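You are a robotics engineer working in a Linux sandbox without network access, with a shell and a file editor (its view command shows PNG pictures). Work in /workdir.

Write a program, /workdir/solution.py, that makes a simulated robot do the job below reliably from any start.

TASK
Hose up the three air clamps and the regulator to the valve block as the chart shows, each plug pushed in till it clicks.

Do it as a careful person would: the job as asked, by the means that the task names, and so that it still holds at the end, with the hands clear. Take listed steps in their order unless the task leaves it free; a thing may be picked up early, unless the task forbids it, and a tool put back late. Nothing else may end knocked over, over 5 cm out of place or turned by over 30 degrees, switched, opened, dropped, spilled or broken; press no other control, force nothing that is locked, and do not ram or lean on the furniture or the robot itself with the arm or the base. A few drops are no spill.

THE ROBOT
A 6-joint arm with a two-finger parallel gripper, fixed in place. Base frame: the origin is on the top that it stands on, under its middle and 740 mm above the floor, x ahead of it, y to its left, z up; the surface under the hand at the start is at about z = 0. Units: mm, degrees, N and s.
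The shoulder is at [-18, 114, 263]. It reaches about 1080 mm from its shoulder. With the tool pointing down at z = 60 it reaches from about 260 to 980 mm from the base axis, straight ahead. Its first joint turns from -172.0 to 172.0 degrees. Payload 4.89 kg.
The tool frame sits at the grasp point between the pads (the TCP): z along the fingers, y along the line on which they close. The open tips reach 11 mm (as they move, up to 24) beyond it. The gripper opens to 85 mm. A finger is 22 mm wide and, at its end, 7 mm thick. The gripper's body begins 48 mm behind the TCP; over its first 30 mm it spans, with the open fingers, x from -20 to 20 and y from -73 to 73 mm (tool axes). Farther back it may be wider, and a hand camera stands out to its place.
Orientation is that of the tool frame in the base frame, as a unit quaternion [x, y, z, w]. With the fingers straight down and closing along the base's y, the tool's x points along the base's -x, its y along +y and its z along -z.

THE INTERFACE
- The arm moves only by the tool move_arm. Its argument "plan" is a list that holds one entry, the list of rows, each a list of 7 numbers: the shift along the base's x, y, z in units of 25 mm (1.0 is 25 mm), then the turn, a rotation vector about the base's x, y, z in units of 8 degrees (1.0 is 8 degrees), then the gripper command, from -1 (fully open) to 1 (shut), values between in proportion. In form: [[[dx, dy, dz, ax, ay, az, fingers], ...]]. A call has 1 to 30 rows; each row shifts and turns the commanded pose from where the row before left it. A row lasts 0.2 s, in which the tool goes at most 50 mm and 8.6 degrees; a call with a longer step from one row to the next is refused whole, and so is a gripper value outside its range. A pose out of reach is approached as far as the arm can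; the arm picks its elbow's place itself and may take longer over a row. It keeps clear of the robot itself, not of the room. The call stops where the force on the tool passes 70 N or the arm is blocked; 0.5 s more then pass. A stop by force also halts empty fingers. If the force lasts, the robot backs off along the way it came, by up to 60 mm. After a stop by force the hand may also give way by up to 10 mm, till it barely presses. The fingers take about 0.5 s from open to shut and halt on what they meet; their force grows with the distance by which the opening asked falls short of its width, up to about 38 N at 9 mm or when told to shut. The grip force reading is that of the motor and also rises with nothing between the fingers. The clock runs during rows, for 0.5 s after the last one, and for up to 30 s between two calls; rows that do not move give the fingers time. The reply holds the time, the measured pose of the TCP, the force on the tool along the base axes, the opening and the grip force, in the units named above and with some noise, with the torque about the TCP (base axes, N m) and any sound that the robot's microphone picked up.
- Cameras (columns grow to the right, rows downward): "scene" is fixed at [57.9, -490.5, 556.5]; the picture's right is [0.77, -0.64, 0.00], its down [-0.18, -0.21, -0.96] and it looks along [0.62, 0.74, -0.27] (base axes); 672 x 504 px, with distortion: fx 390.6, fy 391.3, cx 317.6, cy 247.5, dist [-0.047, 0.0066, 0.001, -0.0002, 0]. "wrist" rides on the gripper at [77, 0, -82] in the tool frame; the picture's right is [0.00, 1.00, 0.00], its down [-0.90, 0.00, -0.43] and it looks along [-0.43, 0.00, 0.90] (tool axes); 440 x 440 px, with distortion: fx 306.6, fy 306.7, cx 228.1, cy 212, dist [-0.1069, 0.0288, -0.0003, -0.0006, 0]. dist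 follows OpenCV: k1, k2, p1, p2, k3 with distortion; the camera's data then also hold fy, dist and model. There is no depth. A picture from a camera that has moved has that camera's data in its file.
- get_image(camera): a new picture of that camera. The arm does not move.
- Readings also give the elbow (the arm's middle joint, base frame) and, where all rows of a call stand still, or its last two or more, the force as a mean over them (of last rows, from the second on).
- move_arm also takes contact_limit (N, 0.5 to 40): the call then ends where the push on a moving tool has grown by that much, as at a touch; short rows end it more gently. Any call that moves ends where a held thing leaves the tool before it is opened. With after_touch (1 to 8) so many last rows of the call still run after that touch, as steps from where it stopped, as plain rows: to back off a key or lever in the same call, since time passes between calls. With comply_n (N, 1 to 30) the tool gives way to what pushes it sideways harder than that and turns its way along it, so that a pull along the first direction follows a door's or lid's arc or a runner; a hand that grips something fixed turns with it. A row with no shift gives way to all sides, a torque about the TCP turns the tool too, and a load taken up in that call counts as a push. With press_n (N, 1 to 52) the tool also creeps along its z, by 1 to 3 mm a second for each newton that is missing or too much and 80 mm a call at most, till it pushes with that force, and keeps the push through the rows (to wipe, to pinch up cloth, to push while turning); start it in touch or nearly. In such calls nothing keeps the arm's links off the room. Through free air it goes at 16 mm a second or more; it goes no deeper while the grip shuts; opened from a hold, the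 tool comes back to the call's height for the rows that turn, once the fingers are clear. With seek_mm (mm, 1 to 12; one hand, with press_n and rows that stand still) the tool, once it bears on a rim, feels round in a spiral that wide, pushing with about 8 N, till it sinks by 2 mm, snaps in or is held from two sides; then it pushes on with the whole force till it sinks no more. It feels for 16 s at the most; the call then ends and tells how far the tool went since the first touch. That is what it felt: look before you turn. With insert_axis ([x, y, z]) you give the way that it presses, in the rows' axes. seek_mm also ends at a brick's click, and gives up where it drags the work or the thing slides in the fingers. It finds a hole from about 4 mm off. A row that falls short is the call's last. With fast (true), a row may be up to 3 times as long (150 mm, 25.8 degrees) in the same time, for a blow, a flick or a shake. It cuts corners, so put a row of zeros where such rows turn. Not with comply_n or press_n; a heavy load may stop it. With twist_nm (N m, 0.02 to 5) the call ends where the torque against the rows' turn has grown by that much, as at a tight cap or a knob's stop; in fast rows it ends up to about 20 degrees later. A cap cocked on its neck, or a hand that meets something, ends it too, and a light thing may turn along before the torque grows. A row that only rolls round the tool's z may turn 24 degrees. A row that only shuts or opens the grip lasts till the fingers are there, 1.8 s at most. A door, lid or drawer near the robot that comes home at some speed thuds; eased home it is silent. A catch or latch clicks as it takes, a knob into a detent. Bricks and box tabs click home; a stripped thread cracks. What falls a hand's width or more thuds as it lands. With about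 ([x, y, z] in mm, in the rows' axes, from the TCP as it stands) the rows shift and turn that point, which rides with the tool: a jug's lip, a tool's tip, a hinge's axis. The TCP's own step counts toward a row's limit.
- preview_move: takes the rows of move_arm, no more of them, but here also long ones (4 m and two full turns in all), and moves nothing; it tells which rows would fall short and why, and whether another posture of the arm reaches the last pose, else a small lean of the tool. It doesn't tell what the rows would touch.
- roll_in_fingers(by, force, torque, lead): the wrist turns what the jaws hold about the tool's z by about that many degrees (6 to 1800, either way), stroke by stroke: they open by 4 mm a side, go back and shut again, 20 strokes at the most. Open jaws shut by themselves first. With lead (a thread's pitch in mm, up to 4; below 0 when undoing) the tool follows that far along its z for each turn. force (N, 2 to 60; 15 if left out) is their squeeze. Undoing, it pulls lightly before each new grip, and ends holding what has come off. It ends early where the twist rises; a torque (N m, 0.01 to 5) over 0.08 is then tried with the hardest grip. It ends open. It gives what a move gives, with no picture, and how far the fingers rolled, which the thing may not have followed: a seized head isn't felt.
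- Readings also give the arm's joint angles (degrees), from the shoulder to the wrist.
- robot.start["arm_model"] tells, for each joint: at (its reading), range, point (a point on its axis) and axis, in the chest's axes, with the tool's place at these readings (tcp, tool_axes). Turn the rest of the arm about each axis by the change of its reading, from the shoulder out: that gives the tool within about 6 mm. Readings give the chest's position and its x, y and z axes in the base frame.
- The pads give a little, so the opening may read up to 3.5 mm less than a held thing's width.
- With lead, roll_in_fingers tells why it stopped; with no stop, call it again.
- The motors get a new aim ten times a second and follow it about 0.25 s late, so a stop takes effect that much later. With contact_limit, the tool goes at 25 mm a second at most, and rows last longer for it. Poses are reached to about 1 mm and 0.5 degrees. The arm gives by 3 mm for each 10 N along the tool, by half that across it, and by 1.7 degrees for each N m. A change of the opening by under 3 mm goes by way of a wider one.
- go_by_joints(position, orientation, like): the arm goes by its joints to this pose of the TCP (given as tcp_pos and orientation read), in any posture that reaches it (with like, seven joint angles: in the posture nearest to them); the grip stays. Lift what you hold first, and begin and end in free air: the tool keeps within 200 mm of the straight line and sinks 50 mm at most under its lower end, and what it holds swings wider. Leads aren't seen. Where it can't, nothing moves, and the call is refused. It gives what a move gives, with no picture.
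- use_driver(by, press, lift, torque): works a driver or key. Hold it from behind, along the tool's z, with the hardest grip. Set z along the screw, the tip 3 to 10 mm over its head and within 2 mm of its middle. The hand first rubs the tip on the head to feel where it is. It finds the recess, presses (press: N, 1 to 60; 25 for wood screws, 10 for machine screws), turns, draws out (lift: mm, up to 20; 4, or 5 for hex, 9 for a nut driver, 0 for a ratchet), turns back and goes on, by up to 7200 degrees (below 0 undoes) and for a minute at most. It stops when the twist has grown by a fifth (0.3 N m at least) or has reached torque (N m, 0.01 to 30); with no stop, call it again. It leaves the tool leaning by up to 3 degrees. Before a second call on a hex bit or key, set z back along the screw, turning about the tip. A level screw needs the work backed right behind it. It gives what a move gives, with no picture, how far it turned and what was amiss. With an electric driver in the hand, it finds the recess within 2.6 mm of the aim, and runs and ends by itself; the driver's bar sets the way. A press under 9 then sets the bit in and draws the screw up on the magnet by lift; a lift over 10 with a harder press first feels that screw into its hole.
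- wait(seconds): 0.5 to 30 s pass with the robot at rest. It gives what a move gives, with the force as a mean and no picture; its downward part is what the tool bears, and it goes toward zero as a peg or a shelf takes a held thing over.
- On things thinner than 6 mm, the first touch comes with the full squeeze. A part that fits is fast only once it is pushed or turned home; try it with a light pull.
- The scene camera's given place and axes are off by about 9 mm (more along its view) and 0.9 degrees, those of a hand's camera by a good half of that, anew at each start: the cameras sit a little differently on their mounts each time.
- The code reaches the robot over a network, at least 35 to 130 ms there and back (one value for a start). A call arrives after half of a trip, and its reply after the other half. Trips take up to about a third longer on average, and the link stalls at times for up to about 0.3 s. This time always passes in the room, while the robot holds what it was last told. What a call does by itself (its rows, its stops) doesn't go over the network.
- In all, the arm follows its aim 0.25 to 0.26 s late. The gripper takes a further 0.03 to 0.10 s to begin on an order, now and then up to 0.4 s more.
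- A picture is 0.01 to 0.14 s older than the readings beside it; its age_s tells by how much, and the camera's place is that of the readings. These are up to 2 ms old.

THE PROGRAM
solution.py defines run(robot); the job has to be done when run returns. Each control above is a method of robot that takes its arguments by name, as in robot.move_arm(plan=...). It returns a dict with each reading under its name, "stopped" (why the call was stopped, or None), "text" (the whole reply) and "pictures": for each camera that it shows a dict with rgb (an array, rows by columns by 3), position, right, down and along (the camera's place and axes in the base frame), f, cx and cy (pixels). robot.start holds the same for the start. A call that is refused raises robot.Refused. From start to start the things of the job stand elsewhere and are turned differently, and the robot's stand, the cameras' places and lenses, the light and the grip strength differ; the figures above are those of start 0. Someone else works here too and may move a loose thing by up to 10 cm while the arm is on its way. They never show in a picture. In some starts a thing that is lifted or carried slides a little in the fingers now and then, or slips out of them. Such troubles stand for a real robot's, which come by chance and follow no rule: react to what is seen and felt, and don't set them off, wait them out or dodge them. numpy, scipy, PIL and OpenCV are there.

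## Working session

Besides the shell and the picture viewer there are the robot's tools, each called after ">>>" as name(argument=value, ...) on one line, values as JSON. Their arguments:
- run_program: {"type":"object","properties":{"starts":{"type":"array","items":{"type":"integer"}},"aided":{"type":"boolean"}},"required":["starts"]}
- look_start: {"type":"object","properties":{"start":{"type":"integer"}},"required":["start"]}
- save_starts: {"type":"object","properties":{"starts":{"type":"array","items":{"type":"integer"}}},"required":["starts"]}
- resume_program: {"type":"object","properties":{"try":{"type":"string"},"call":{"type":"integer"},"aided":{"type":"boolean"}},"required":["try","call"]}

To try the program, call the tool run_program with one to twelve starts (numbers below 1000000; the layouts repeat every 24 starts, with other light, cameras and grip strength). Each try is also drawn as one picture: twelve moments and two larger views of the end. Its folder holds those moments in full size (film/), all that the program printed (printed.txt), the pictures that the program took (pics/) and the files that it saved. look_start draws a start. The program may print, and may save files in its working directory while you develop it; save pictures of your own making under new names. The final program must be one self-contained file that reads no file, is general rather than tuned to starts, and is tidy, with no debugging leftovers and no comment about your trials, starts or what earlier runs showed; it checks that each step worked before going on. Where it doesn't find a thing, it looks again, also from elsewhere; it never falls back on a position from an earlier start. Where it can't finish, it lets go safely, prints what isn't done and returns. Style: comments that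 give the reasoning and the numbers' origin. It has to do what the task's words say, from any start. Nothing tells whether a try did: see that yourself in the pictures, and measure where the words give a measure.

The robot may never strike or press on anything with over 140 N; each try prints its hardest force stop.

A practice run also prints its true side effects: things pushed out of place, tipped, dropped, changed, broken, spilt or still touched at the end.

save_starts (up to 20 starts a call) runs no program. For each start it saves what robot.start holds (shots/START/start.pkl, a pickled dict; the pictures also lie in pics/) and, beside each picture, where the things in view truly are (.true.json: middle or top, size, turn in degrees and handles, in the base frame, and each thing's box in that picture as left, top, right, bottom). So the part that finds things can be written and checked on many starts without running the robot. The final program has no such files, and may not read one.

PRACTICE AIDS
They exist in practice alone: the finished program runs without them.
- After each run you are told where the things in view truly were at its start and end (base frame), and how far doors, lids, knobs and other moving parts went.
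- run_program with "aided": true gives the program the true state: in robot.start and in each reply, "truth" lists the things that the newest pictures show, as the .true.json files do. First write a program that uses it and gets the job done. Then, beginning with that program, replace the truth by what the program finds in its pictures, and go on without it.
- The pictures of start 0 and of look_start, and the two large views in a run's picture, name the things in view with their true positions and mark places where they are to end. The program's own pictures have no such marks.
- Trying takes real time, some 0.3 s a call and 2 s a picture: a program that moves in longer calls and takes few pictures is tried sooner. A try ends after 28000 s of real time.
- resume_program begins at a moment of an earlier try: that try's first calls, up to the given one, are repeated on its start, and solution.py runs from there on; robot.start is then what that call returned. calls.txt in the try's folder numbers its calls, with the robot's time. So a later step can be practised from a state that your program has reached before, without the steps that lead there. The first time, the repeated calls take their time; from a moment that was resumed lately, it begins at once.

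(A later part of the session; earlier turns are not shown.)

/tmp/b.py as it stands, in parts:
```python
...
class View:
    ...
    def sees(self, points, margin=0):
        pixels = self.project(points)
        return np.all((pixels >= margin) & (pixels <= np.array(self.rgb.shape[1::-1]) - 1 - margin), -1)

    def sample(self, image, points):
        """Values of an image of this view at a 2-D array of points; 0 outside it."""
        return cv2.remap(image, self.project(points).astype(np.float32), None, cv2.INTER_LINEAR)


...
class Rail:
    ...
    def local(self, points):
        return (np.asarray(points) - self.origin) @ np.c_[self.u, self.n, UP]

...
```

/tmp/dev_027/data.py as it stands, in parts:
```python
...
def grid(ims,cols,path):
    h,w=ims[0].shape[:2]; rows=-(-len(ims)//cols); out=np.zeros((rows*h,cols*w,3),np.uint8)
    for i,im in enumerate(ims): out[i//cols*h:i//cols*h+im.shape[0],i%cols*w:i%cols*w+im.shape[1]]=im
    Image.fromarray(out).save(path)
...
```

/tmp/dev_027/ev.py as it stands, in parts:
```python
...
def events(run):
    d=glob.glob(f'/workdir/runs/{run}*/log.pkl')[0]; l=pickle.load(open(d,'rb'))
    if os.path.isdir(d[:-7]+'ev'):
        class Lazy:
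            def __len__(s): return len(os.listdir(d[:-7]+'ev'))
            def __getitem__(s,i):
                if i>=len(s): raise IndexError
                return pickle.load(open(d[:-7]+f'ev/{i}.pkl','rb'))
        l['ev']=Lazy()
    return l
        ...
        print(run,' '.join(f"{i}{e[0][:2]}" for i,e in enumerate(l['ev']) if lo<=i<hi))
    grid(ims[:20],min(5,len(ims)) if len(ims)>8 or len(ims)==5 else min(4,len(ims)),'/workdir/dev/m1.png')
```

>>> run_program(starts=[0,1,3,8,11,12,15,16,17,21,22,23])

```text
start 0: the program ran to its end; ended at 223 s after 129 calls; force stops 0; side effects: none; picture: runs/030_start0/film.png
truly, at the start (base frame, mm): red air hose middle [437.0, 128.0, 4.0]; red hose plug middle [318.0, 179.0, 8.0], turned 56.0 degrees; red hose plug middle [344.0, 218.0, 8.0], turned 56.0 degrees; blue air hose middle [408.0, 267.0, 4.0]; blue hose plug middle [279.0, 277.0, 8.0], turned 75.0 degrees; blue hose plug middle [292.0, 323.0, 8.0], turned 75.0 degrees; yellow air hose middle [425.0, 596.0, 17.0]; yellow hose plug middle [382.0, 477.0, 10.0], turned -16.0 degrees; yellow hose plug middle [357.0, 493.0, 10.0], turned -39.0 degrees; blue air hose middle [402.0, 470.0, 4.0]; blue hose plug middle [286.0, 528.0, 8.0], turned 54.0 degrees; blue hose plug middle [314.0, 563.0, 8.0], turned 54.0 degrees; yellow air hose middle [404.0, 667.0, 4.0]; yellow hose plug middle [286.0, 619.0, 8.0], turned 101.0 degrees; yellow hose plug middle [274.0, 664.0, 8.0], turned 101.0 degrees; blue air hose middle [468.0, 678.0, 10.0]
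truly, at the end (base frame, mm): red air hose middle [437.0, 128.0, 4.0]; red hose plug middle [318.0, 179.0, 8.0], turned 56.0 degrees; red hose plug middle [344.0, 218.0, 8.0], turned 56.0 degrees; blue air hose middle [408.0, 267.0, 4.0]; blue hose plug middle [279.0, 277.0, 8.0], turned 75.0 degrees; blue hose plug middle [292.0, 323.0, 8.0], turned 75.0 degrees; yellow air hose middle [497.0, 596.0, 10.0]; yellow hose plug middle [395.0, 529.0, 11.0], turned -47.0 degrees; yellow hose plug middle [380.0, 544.0, 8.0], turned -72.0 degrees; blue air hose middle [426.0, 537.0, 4.0]; blue hose plug middle [298.0, 519.0, 8.0], turned 88.0 degrees; blue hose plug middle [299.0, 559.0, 8.0], turned 88.0 degrees; yellow air hose middle [404.0, 667.0, 4.0]; yellow hose plug middle [286.0, 619.0, 8.0], turned 101.0 degrees; yellow hose plug middle [274.0, 664.0, 8.0], turned 101.0 degrees; blue air hose middle [467.0, 736.0, 7.0]
#12 c129 t223 survey -100

start 1: the program ran to its end; ended at 469 s after 244 calls; force stops 0; side effects: none; picture: runs/030_start1/film.png
truly, at the start (base frame, mm): red air hose middle [264.0, -391.0, 4.0]; red hose plug middle [226.0, -267.0, 8.0], turned 6.0 degrees; red hose plug middle [273.0, -262.0, 8.0], turned 6.0 degrees; blue air hose middle [408.0, -378.0, 6.0]; blue hose plug middle [340.0, -271.0, 8.0], turned 22.0 degrees; blue hose plug middle [363.0, -260.0, 8.0], turned 31.0 degrees; yellow air hose middle [450.0, -351.0, 6.0]; yellow hose plug middle [448.0, -223.0, 8.0], turned -9.0 degrees; yellow hose plug middle [491.0, -229.0, 8.0], turned -9.0 degrees; blue air hose middle [573.0, -294.0, 4.0]; blue hose plug middle [544.0, -168.0, 8.0], turned 2.0 degrees; blue hose plug middle [591.0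, -166.0, 8.0], turned 2.0 degrees; yellow air hose middle [635.0, -332.0, 6.0]; yellow hose plug middle [634.0, -201.0, 8.0], turned -8.0 degrees; yellow hose plug middle [659.0, -210.0, 8.0], turned 2.0 degrees; blue air hose middle [702.0, -300.0, 6.0]
truly, at the end (base frame, mm): red air hose middle [264.0, -391.0, 4.0]; red hose plug middle [226.0, -267.0, 8.0], turned 6.0 degrees; red hose plug middle [273.0, -262.0, 8.0], turned 6.0 degrees; blue air hose middle [371.0, -417.0, 5.0]; blue hose plug middle [348.0, -291.0, 8.0], turned 1.0 degrees; blue hose plug middle [394.0, -290.0, 8.0], turned 0.0 degrees; yellow air hose middle [422.0, -398.0, 5.0]; yellow hose plug middle [428.0, -270.0, 8.0], turned -14.0 degrees; yellow hose plug middle [475.0, -280.0, 8.0], turned -13.0 degrees; blue air hose middle [573.0, -294.0, 4.0]; blue hose plug middle [544.0, -168.0, 8.0], turned 2.0 degrees; blue hose plug middle [591.0, -166.0, 8.0], turned 2.0 degrees; yellow air hose middle [731.0, -418.0, 4.0]; yellow hose plug middle [665.0, -306.0, 8.0], turned 20.0 degrees; yellow hose plug middle [710.0, -292.0, 8.0], turned 20.0 degrees; blue air hose middle [778.0, -363.0, 6.0]
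#17 c244 t469 survey -100

start 3: the program ran to its end; ended at 406 s after 216 calls; force stops 0; side effects: none; picture: runs/030_start3/film.png
truly, at the start (base frame, mm): red air hose middle [385.0, 217.0, 4.0]; red hose plug middle [258.0, 192.0, 8.0], turned 91.0 degrees; red hose plug middle [258.0, 239.0, 8.0], turned 91.0 degrees; blue air hose middle [393.0, 390.0, 20.0]; blue hose plug middle [289.0, 316.0, 9.0], turned 107.0 degrees; blue hose plug middle [275.0, 345.0, 8.0], turned 116.0 degrees; yellow air hose middle [400.0, 426.0, 12.0]; yellow hose plug middle [275.0, 434.0, 9.0], turned -87.0 degrees; yellow hose plug middle [279.0, 457.0, 10.0], turned -111.0 degrees; blue air hose middle [388.0, 543.0, 4.0]; blue hose plug middle [267.0, 499.0, 8.0], turned 99.0 degrees; blue hose plug middle [259.0, 545.0, 8.0], turned 99.0 degrees; yellow air hose middle [453.0, 672.0, 8.0]; yellow hose plug middle [333.0, 623.0, 8.0], turned 103.0 degrees; yellow hose plug middle [328.0, 656.0, 8.0], turned 108.0 degrees; blue air hose middle [436.0, 683.0, 7.0]
truly, at the end (base frame, mm): red air hose middle [385.0, 217.0, 4.0]; red hose plug middle [258.0, 192.0, 8.0], turned 91.0 degrees; red hose plug middle [258.0, 239.0, 8.0], turned 91.0 degrees; blue air hose middle [448.0, 391.0, 6.0]; blue hose plug middle [339.0, 320.0, 8.0], turned 115.0 degrees; blue hose plug middle [325.0, 361.0, 8.0], turned 114.0 degrees; yellow air hose middle [418.0, 448.0, 17.0]; yellow hose plug middle [295.0, 439.0, 8.0], turned -72.0 degrees; yellow hose plug middle [292.0, 461.0, 8.0], turned -98.0 degrees; blue air hose middle [388.0, 543.0, 4.0]; blue hose plug middle [267.0, 499.0, 8.0], turned 99.0 degrees; blue hose plug middle [259.0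, 545.0, 8.0], turned 99.0 degrees; yellow air hose middle [462.0, 642.0, 4.0]; yellow hose plug middle [333.0, 620.0, 8.0], turned 91.0 degrees; yellow hose plug middle [337.0, 663.0, 8.0], turned 91.0 degrees; blue air hose middle [462.0, 751.0, 4.0]
#15 c216 t406 survey -100

start 8: the program ran to its end; ended at 238 s after 130 calls; force stops 0; side effects: none; picture: runs/030_start8/film.png
truly, at the start (base frame, mm): red air hose middle [459.0, 193.0, 4.0]; red hose plug middle [336.0, 153.0, 8.0], turned 98.0 degrees; red hose plug middle [330.0, 199.0, 8.0], turned 98.0 degrees; blue air hose middle [393.0, 350.0, 5.0]; blue hose plug middle [300.0, 260.0, 8.0], turned 123.0 degrees; blue hose plug middle [274.0, 300.0, 8.0], turned 122.0 degrees; yellow air hose middle [432.0, 345.0, 13.0]; yellow hose plug middle [307.0, 357.0, 8.0], turned -92.0 degrees; yellow hose plug middle [315.0, 391.0, 8.0], turned -114.0 degrees; blue air hose middle [393.0, 445.0, 6.0]; blue hose plug middle [270.0, 483.0, 8.0], turned 63.0 degrees; blue hose plug middle [289.0, 521.0, 8.0], turned 64.0 degrees; yellow air hose middle [461.0, 553.0, 4.0]; yellow hose plug middle [332.0, 566.0, 8.0], turned 74.0 degrees; yellow hose plug middle [345.0, 611.0, 8.0], turned 74.0 degrees; blue air hose middle [394.0, 690.0, 4.0]
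truly, at the end (base frame, mm): red air hose middle [451.0, 189.0, 4.0]; red hose plug middle [329.0, 151.0, 8.0], turned 96.0 degrees; red hose plug middle [320.0, 197.0, 8.0], turned 95.0 degrees; blue air hose middle [515.0, 410.0, 6.0]; blue hose plug middle [433.0, 312.0, 8.0], turned 131.0 degrees; blue hose plug middle [403.0, 344.0, 8.0], turned 129.0 degrees; yellow air hose middle [490.0, 498.0, 12.0]; yellow hose plug middle [430.0, 388.0, 8.0], turned -25.0 degrees; yellow hose plug middle [406.0, 406.0, 8.0], turned -47.0 degrees; blue air hose middle [476.0, 469.0, 5.0]; blue hose plug middle [352.0, 437.0, 8.0], turned 97.0 degrees; blue hose plug middle [349.0, 465.0, 8.0], turned 101.0 degrees; yellow air hose middle [461.0, 553.0, 4.0]; yellow hose plug middle [332.0, 566.0, 8.0], turned 74.0 degrees; yellow hose plug middle [345.0, 611.0, 8.0], turned 74.0 degrees; blue air hose middle [394.0, 690.0, 4.0]
#12 c130 t238 survey -100

start 11: the program ran to its end; ended at 309 s after 170 calls; force stops 0; side effects: none; picture: runs/030_start11/film.png
truly, at the start (base frame, mm): red air hose middle [281.0, -301.0, 9.0]; red hose plug middle [169.0, -236.0, 8.0], turned 50.0 degrees; red hose plug middle [192.0, -211.0, 8.0], turned 54.0 degrees; blue air hose middle [307.0, -291.0, 6.0]; blue hose plug middle [264.0, -175.0, 9.0], turned -153.0 degrees; blue hose plug middle [292.0, -165.0, 8.0], turned -178.0 degrees; yellow air hose middle [442.0, -293.0, 4.0]; yellow hose plug middle [411.0, -167.0, 8.0], turned 4.0 degrees; yellow hose plug middle [458.0, -164.0, 8.0], turned 3.0 degrees; blue air hose middle [529.0, -277.0, 4.0]; blue hose plug middle [546.0, -148.0, 8.0], turned -18.0 degrees; blue hose plug middle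 [590.0, -164.0, 8.0], turned -18.0 degrees; yellow air hose middle [646.0, -268.0, 4.0]; yellow hose plug middle [645.0, -139.0, 8.0], turned -10.0 degrees; yellow hose plug middle [692.0, -148.0, 8.0], turned -10.0 degrees; blue air hose middle [826.0, -269.0, 14.0]
truly, at the end (base frame, mm): red air hose middle [235.0, -335.0, 6.0]; red hose plug middle [154.0, -235.0, 8.0], turned 28.0 degrees; red hose plug middle [198.0, -211.0, 8.0], turned 27.0 degrees; blue air hose middle [286.0, -298.0, 8.0]; blue hose plug middle [266.0, -175.0, 9.0], turned -165.0 degrees; blue hose plug middle [292.0, -171.0, 8.0], turned 173.0 degrees; yellow air hose middle [442.0, -293.0, 4.0]; yellow hose plug middle [411.0, -167.0, 8.0], turned 4.0 degrees; yellow hose plug middle [458.0, -164.0, 8.0], turned 3.0 degrees; blue air hose middle [529.0, -277.0, 4.0]; blue hose plug middle [546.0, -148.0, 8.0], turned -18.0 degrees; blue hose plug middle [590.0, -164.0, 8.0], turned -18.0 degrees; yellow air hose middle [646.0, -268.0, 4.0]; yellow hose plug middle [645.0, -139.0, 8.0], turned -10.0 degrees; yellow hose plug middle [692.0, -148.0, 8.0], turned -10.0 degrees; blue air hose middle [814.0, -318.0, 6.0]
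#17 c170 t309 survey -100

start 12: the program ran to its end; ended at 111 s after 76 calls; force stops 0; side effects: none; picture: runs/030_start12/film.png
truly, at the start (base frame, mm): red air hose middle [370.0, 103.0, 4.0]; red hose plug middle [243.0, 131.0, 8.0], turned 67.0 degrees; red hose plug middle [262.0, 174.0, 8.0], turned 67.0 degrees; blue air hose middle [382.0, 285.0, 6.0]; blue hose plug middle [264.0, 241.0, 9.0], turned -64.0 degrees; blue hose plug middle [259.0, 280.0, 8.0], turned -94.0 degrees; yellow air hose middle [366.0, 350.0, 6.0]; yellow hose plug middle [239.0, 342.0, 8.0], turned 83.0 degrees; yellow hose plug middle [240.0, 384.0, 8.0], turned 84.0 degrees; blue air hose middle [337.0, 444.0, 4.0]; blue hose plug middle [216.0, 489.0, 8.0], turned 59.0 degrees; blue hose plug middle [241.0, 529.0, 8.0], turned 59.0 degrees; yellow air hose middle [360.0, 690.0, 13.0]; yellow hose plug middle [277.0, 596.0, 9.0], turned -35.0 degrees; yellow hose plug middle [253.0, 624.0, 9.0], turned -62.0 degrees; blue air hose middle [351.0, 629.0, 8.0]
truly, at the end (base frame, mm): red air hose middle [370.0, 103.0, 4.0]; red hose plug middle [243.0, 131.0, 8.0], turned 67.0 degrees; red hose plug middle [262.0, 174.0, 8.0], turned 67.0 degrees; blue air hose middle [382.0, 285.0, 6.0]; blue hose plug middle [264.0, 241.0, 9.0], turned -64.0 degrees; blue hose plug middle [259.0, 280.0, 8.0], turned -94.0 degrees; yellow air hose middle [366.0, 350.0, 6.0]; yellow hose plug middle [239.0, 342.0, 8.0], turned 83.0 degrees; yellow hose plug middle [240.0, 384.0, 8.0], turned 84.0 degrees; blue air hose middle [337.0, 444.0, 4.0]; blue hose plug middle [216.0, 489.0, 8.0], turned 59.0 degrees; blue hose plug middle [241.0, 529.0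, 8.0], turned 59.0 degrees; yellow air hose middle [360.0, 690.0, 13.0]; yellow hose plug middle [277.0, 596.0, 9.0], turned -35.0 degrees; yellow hose plug middle [253.0, 624.0, 9.0], turned -62.0 degrees; blue air hose middle [351.0, 629.0, 8.0]
#9 c76 t111 survey -100

start 15: the program ran to its end; ended at 257 s after 148 calls; force stops 0; side effects: none; picture: runs/030_start15/film.png
truly, at the start (base frame, mm): red air hose middle [470.0, 341.0, 9.0]; red hose plug middle [353.0, 283.0, 8.0], turned 105.0 degrees; red hose plug middle [341.0, 338.0, 9.0], turned 103.0 degrees; blue air hose middle [396.0, 338.0, 10.0]; blue hose plug middle [271.0, 333.0, 8.0], turned 81.0 degrees; blue hose plug middle [276.0, 380.0, 8.0], turned 82.0 degrees; yellow air hose middle [436.0, 433.0, 4.0]; yellow hose plug middle [307.0, 427.0, 8.0], turned 82.0 degrees; yellow hose plug middle [313.0, 474.0, 8.0], turned 82.0 degrees; blue air hose middle [430.0, 582.0, 4.0]; blue hose plug middle [308.0, 540.0, 8.0], turned 99.0 degrees; blue hose plug middle [301.0, 587.0, 8.0], turned 99.0 degrees; yellow air hose middle [410.0, 703.0, 16.0]; yellow hose plug middle [300.0, 641.0, 8.0], turned 109.0 degrees; yellow hose plug middle [284.0, 685.0, 8.0], turned 109.0 degrees; blue air hose middle [474.0, 679.0, 4.0]
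truly, at the end (base frame, mm): red air hose middle [475.0, 353.0, 7.0]; red hose plug middle [359.0, 289.0, 8.0], turned 109.0 degrees; red hose plug middle [347.0, 346.0, 8.0], turned 107.0 degrees; blue air hose middle [397.0, 357.0, 10.0]; blue hose plug middle [271.0, 336.0, 8.0], turned 90.0 degrees; blue hose plug middle [275.0, 381.0, 8.0], turned 90.0 degrees; yellow air hose middle [436.0, 433.0, 4.0]; yellow hose plug middle [307.0, 427.0, 8.0], turned 82.0 degrees; yellow hose plug middle [313.0, 474.0, 8.0], turned 82.0 degrees; blue air hose middle [430.0, 582.0, 4.0]; blue hose plug middle [308.0, 540.0, 8.0], turned 99.0 degrees; blue hose plug middle [301.0, 587.0, 8.0], turned 98.0 degrees; yellow air hose middle [418.0, 664.0, 6.0]; yellow hose plug middle [293.0, 636.0, 8.0], turned 91.0 degrees; yellow hose plug middle [292.0, 693.0, 10.0], turned 88.0 degrees; blue air hose middle [490.0, 765.0, 4.0]
#13 c148 t257 survey -100

start 16: the program ran to its end; ended at 386 s after 204 calls; force stops 0; side effects: none; picture: runs/030_start16/film.png
truly, at the start (base frame, mm): red air hose middle [380.0, 217.0, 4.0]; red hose plug middle [266.0, 156.0, 8.0], turned 107.0 degrees; red hose plug middle [252.0, 201.0, 8.0], turned 108.0 degrees; blue air hose middle [442.0, 374.0, 4.0]; blue hose plug middle [317.0, 342.0, 8.0], turned 94.0 degrees; blue hose plug middle [315.0, 385.0, 8.0], turned 97.0 degrees; yellow air hose middle [376.0, 405.0, 7.0]; yellow hose plug middle [255.0, 375.0, 10.0], turned -68.0 degrees; yellow hose plug middle [251.0, 407.0, 8.0], turned -96.0 degrees; blue air hose middle [357.0, 467.0, 6.0]; blue hose plug middle [234.0, 496.0, 8.0], turned 67.0 degrees; blue hose plug middle [242.0, 525.0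, 8.0], turned 72.0 degrees; yellow air hose middle [380.0, 667.0, 8.0]; yellow hose plug middle [314.0, 562.0, 9.0], turned -27.0 degrees; yellow hose plug middle [277.0, 593.0, 8.0], turned -56.0 degrees; blue air hose middle [348.0, 683.0, 12.0]
truly, at the end (base frame, mm): red air hose middle [378.0, 213.0, 4.0]; red hose plug middle [264.0, 156.0, 8.0], turned 105.0 degrees; red hose plug middle [248.0, 200.0, 8.0], turned 106.0 degrees; blue air hose middle [432.0, 311.0, 4.0]; blue hose plug middle [307.0, 341.0, 8.0], turned 68.0 degrees; blue hose plug middle [323.0, 378.0, 8.0], turned 69.0 degrees; yellow air hose middle [376.0, 405.0, 6.0]; yellow hose plug middle [255.0, 375.0, 10.0], turned -69.0 degrees; yellow hose plug middle [251.0, 406.0, 8.0], turned -97.0 degrees; blue air hose middle [364.0, 510.0, 4.0]; blue hose plug middle [237.0, 495.0, 8.0], turned 87.0 degrees; blue hose plug middle [238.0, 538.0, 8.0], turned 87.0 degrees; yellow air hose middle [534.0, 596.0, -1.0]; yellow hose plug middle [406.0, 589.0, 8.0], turned -83.0 degrees; yellow hose plug middle [412.0, 611.0, 8.0], turned -105.0 degrees; blue air hose middle [515.0, 634.0, 5.0]
#16 c204 t386 survey -100

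start 17: the program ran to its end; ended at 347 s after 179 calls; force stops 0; side effects: none; picture: runs/030_start17/film.png
truly, at the start (base frame, mm): red air hose middle [215.0, -255.0, 4.0]; red hose plug middle [186.0, -129.0, 8.0], turned 2.0 degrees; red hose plug middle [233.0, -128.0, 8.0], turned 2.0 degrees; blue air hose middle [366.0, -330.0, 4.0]; blue hose plug middle [325.0, -208.0, 8.0], turned 8.0 degrees; blue hose plug middle [372.0, -202.0, 8.0], turned 8.0 degrees; yellow air hose middle [449.0, -282.0, 4.0]; yellow hose plug middle [441.0, -153.0, 8.0], turned -7.0 degrees; yellow hose plug middle [487.0, -158.0, 8.0], turned -7.0 degrees; blue air hose middle [576.0, -244.0, 4.0]; blue hose plug middle [554.0, -117.0, 8.0], turned 0.0 degrees; blue hose plug middle [601.0, -117.0, 8.0], turned 0.0 degrees; yellow air hose middle [752.0, -259.0, 19.0]; yellow hose plug middle [667.0, -166.0, 9.0], turned -122.0 degrees; yellow hose plug middle [690.0, -151.0, 8.0], turned -150.0 degrees; blue air hose middle [814.0, -297.0, 19.0]
truly, at the end (base frame, mm): red air hose middle [215.0, -255.0, 4.0]; red hose plug middle [186.0, -129.0, 8.0], turned 2.0 degrees; red hose plug middle [233.0, -128.0, 8.0], turned 2.0 degrees; blue air hose middle [366.0, -330.0, 4.0]; blue hose plug middle [325.0, -208.0, 8.0], turned 8.0 degrees; blue hose plug middle [372.0, -202.0, 8.0], turned 8.0 degrees; yellow air hose middle [449.0, -282.0, 4.0]; yellow hose plug middle [441.0, -153.0, 8.0], turned -7.0 degrees; yellow hose plug middle [487.0, -158.0, 8.0], turned -7.0 degrees; blue air hose middle [576.0, -244.0, 4.0]; blue hose plug middle [554.0, -117.0, 8.0], turned 0.0 degrees; blue hose plug middle [601.0, -117.0, 8.0], turned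 0.0 degrees; yellow air hose middle [758.0, -433.0, 10.0]; yellow hose plug middle [678.0, -336.0, 9.0], turned -135.0 degrees; yellow hose plug middle [701.0, -322.0, 8.0], turned -157.0 degrees; blue air hose middle [775.0, -349.0, 8.0]
#14 c179 t347 survey -100

start 21: the program ran to its end; ended at 321 s after 171 calls; force stops 0; side effects: none; picture: runs/030_start21/film.png
truly, at the start (base frame, mm): red air hose middle [208.0, -286.0, 4.0]; red hose plug middle [214.0, -157.0, 8.0], turned -13.0 degrees; red hose plug middle [260.0, -168.0, 8.0], turned -13.0 degrees; blue air hose middle [413.0, -392.0, 9.0]; blue hose plug middle [327.0, -301.0, 10.0], turned -129.0 degrees; blue hose plug middle [359.0, -279.0, 8.0], turned -160.0 degrees; yellow air hose middle [417.0, -394.0, 9.0]; yellow hose plug middle [440.0, -269.0, 8.0], turned -21.0 degrees; yellow hose plug middle [484.0, -282.0, 8.0], turned -22.0 degrees; blue air hose middle [524.0, -300.0, 4.0]; blue hose plug middle [504.0, -170.0, 8.0], turned -10.0 degrees; blue hose plug middle [550.0, -178.0, 8.0], turned -10.0 degrees; yellow air hose middle [647.0, -341.0, 4.0]; yellow hose plug middle [657.0, -213.0, 8.0], turned -15.0 degrees; yellow hose plug middle [702.0, -225.0, 8.0], turned -15.0 degrees; blue air hose middle [771.0, -347.0, 4.0]
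truly, at the end (base frame, mm): red air hose middle [208.0, -286.0, 4.0]; red hose plug middle [214.0, -157.0, 8.0], turned -13.0 degrees; red hose plug middle [260.0, -168.0, 8.0], turned -13.0 degrees; blue air hose middle [364.0, -449.0, 5.0]; blue hose plug middle [340.0, -323.0, 9.0], turned -4.0 degrees; blue hose plug middle [377.0, -322.0, 9.0], turned 6.0 degrees; yellow air hose middle [368.0, -502.0, 1.0]; yellow hose plug middle [419.0, -385.0, 8.0], turned 164.0 degrees; yellow hose plug middle [437.0, -400.0, 10.0], turned 138.0 degrees; blue air hose middle [524.0, -300.0, 4.0]; blue hose plug middle [504.0, -170.0, 8.0], turned -10.0 degrees; blue hose plug middle [550.0, -178.0, 8.0], turned -10.0 degrees; yellow air hose middle [647.0, -341.0, 4.0]; yellow hose plug middle [657.0, -213.0, 8.0], turned -15.0 degrees; yellow hose plug middle [702.0, -225.0, 8.0], turned -15.0 degrees; blue air hose middle [771.0, -347.0, 4.0]
#14 c171 t321 survey -100

start 22: the program ran to its end; ended at 466 s after 232 calls; force stops 0; side effects: none; picture: runs/030_start22/film.png
truly, at the start (base frame, mm): red air hose middle [176.0, -308.0, 4.0]; red hose plug middle [200.0, -181.0, 8.0], turned -21.0 degrees; red hose plug middle [244.0, -199.0, 8.0], turned -21.0 degrees; blue air hose middle [328.0, -309.0, 4.0]; blue hose plug middle [311.0, -181.0, 8.0], turned -3.0 degrees; blue hose plug middle [358.0, -184.0, 8.0], turned -3.0 degrees; yellow air hose middle [466.0, -280.0, 4.0]; yellow hose plug middle [410.0, -164.0, 8.0], turned 15.0 degrees; yellow hose plug middle [456.0, -152.0, 8.0], turned 15.0 degrees; blue air hose middle [563.0, -259.0, 6.0]; blue hose plug middle [540.0, -130.0, 8.0], turned 0.0 degrees; blue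 hose plug middle [598.0, -135.0, 8.0], turned -5.0 degrees; yellow air hose middle [578.0, -291.0, 9.0]; yellow hose plug middle [643.0, -183.0, 9.0], turned -40.0 degrees; yellow hose plug middle [671.0, -202.0, 9.0], turned -38.0 degrees; blue air hose middle [833.0, -312.0, 9.0]
truly, at the end (base frame, mm): red air hose middle [176.0, -308.0, 4.0]; red hose plug middle [200.0, -181.0, 8.0], turned -21.0 degrees; red hose plug middle [244.0, -199.0, 8.0], turned -21.0 degrees; blue air hose middle [328.0, -309.0, 4.0]; blue hose plug middle [311.0, -181.0, 8.0], turned -3.0 degrees; blue hose plug middle [358.0, -184.0, 8.0], turned -3.0 degrees; yellow air hose middle [466.0, -280.0, 4.0]; yellow hose plug middle [410.0, -164.0, 8.0], turned 15.0 degrees; yellow hose plug middle [456.0, -152.0, 8.0], turned 15.0 degrees; blue air hose middle [613.0, -362.0, 5.0]; blue hose plug middle [563.0, -246.0, 8.0], turned 11.0 degrees; blue hose plug middle [600.0, -232.0, 8.0], turned 13.0 degrees; yellow air hose middle [631.0, -381.0, 8.0]; yellow hose plug middle [626.0, -255.0, 8.0], turned -8.0 degrees; yellow hose plug middle [675.0, -257.0, 8.0], turned -11.0 degrees; blue air hose middle [819.0, -384.0, 4.0]
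#18 c232 t465 survey -100

start 23: the program ran to its end; ended at 267 s after 146 calls; force stops 0; side effects: none; picture: runs/030_start23/film.png
truly, at the start (base frame, mm): red air hose middle [391.0, 253.0, 6.0]; red hose plug middle [294.0, 171.0, 8.0], turned 123.0 degrees; red hose plug middle [282.0, 188.0, 8.0], turned 128.0 degrees; blue air hose middle [339.0, 240.0, 10.0]; blue hose plug middle [219.0, 272.0, 9.0], turned -98.0 degrees; blue hose plug middle [226.0, 297.0, 8.0], turned -122.0 degrees; yellow air hose middle [304.0, 391.0, 4.0]; yellow hose plug middle [176.0, 374.0, 8.0], turned 87.0 degrees; yellow hose plug middle [178.0, 421.0, 8.0], turned 87.0 degrees; blue air hose middle [304.0, 525.0, 17.0]; blue hose plug middle [190.0, 467.0, 9.0], turned 98.0 degrees; blue hose plug middle [174.0, 521.0, 8.0], turned 100.0 degrees; yellow air hose middle [298.0, 631.0, 7.0]; yellow hose plug middle [187.0, 570.0, 8.0], turned 112.0 degrees; yellow hose plug middle [171.0, 614.0, 8.0], turned 112.0 degrees; blue air hose middle [383.0, 587.0, 6.0]
truly, at the end (base frame, mm): red air hose middle [416.0, 220.0, 4.0]; red hose plug middle [297.0, 167.0, 8.0], turned 104.0 degrees; red hose plug middle [290.0, 205.0, 8.0], turned 108.0 degrees; blue air hose middle [396.0, 270.0, 7.0]; blue hose plug middle [271.0, 263.0, 8.0], turned -82.0 degrees; blue hose plug middle [273.0, 287.0, 8.0], turned -105.0 degrees; yellow air hose middle [304.0, 391.0, 4.0]; yellow hose plug middle [176.0, 374.0, 8.0], turned 87.0 degrees; yellow hose plug middle [178.0, 421.0, 8.0], turned 87.0 degrees; blue air hose middle [304.0, 525.0, 17.0]; blue hose plug middle [190.0, 467.0, 9.0], turned 98.0 degrees; blue hose plug middle [174.0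, 521.0, 8.0], turned 100.0 degrees; yellow air hose middle [298.0, 631.0, 7.0]; yellow hose plug middle [187.0, 570.0, 8.0], turned 112.0 degrees; yellow hose plug middle [171.0, 614.0, 8.0], turned 112.0 degrees; blue air hose middle [383.0, 587.0, 6.0]
#13 c146 t267 survey -100
```

```bash
cd /workdir/dev; cat > t_after.py <<'E'
from ev import *
ims=[]
for run in sys.argv[1:]:
    l=events(run); rail=l['rail']; n=len(l['ev'])
    U,N=np.meshgrid(np.arange(-290,520,1.35),np.arange(10,-380,-1.35))
    P=rail.at(U,N,6); out=np.zeros(U.shape+(3,),np.uint8); best=np.full(U.shape,1e9)
    for i in range(n-3,n):
        v=l['ev'][i][1][0]; u=rail.local(v.at)[0]
        im=np.clip(v.rgb*(100/np.median(v.rgb))**0.7,0,255).astype(np.uint8)
        d=np.where(v.sees(P,2),abs(U-u),1e9); s=v.sample(im,P); out[d<best]=s[d<best]; best=np.minimum(best,d)
    cv2.putText(out,run,(5,15),0,0.5,(255,255,255),1); ims.append(out)
grid(ims,3,'/workdir/dev/m1.png')
E
sed -i "s#glob.glob(f'/workdir/runs/{run}\*/log.pkl')\[0\]#(glob.glob(f'/workdir/runs/{run}/log.pkl')+glob.glob(f'/workdir/runs/{run}*/log.pkl'))[0]#" ev.py
python3 t_after.py $(for s in 0 1 3 8 11 12 15 16 17 21 22 23; do echo 030_start$s; done)
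for s in 0 1 3 8 11 12 15 16 17 21 22 23; do echo -n "L$s: "; awk '/survey/{u=$5} /  swing/{printf "u%s(%s>%s,p%s) ", u,$2,$3,$4} /no swing/{printf "u%s NO ",u} /MISS/{printf "MISS "} /stopped/{printf "stop "}' /workdir/runs/030_start$s/out.txt; echo; done
```

```text
L0: u16(64>0,p0.0) u320(-13>15,p0.0) u117(-39>0,p0.0) 
L1: u-86(26>0,p0.0) u16(-20>0,p0.0) u320(-31>0,p0.0) u218(21>0,p0.0) u-86(20>0,p0.0) u16(-17>0,p0.0) u320(-19>0,p0.0) u218(19>0,p0.0) u-86(16>0,p0.0) u320(-19>0,p0.0) 
L3: u-86(29>0,p0.0) u16(-29>0,p0.0) u320(-35>0,p0.0) u218(23>0,p0.0) u-86(23>0,p0.0) u16(-23>0,p0.0) u-86(23>0,p0.0) u16(-23>0,p0.0) 
L8: u-86(33>-5,p0.0) u16(-48>25,p0.0) u117(-46>10,p0.0) 
L11: u-187(52>25,p0.0) u421(-41>15,p0.0) u320(65>0,p0.0) u320(17>0,p0.0) 
L12: 
L15: u-187(15>0,p0.0) u-86(-13>0,p0.0) u320(-31>10,p0.0) u218(17>0,p0.0) 
L16: u-86(4>-25,p0.0) u117(-20>0,p0.0) u218(45>0,p0.0) u320(-42>0,p0.0) u218(26>0,p0.0) u320(-39>0,p0.0) u218(39>0,p0.0) 
L17: u421(-51>0,p0.0) u320(47>-35,p0.0) u421(-65>-5,p0.0) u320(16>-40,p0.0) u421(-67>0,p0.0) MISS u320(-36>0,p0.0) 
L21: u-86(33>-5,p0.0) u16(-49>0,p0.0) u-86(12>-15,p0.0) u16(-43>0,p0.0) u-86(26>0,p0.0) u16(-46>0,p0.0) MISS 
L22: u320(38>-5,p0.0) u218(-38>0,p0.0) u421(-34>0,p0.0) u320(39>0,p0.0) u117(27>0,p0.0) u218(-31>0,p0.0) u320(17>0,p0.0) MISS u117(15>-15,p0.0) u218(-35>0,p0.0) 
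L23: u-187(36>-10,p0.0) u-86(-49>0,p0.0) u-187(26>0,p0.0) u-86(-14>0,p0.0) 
```

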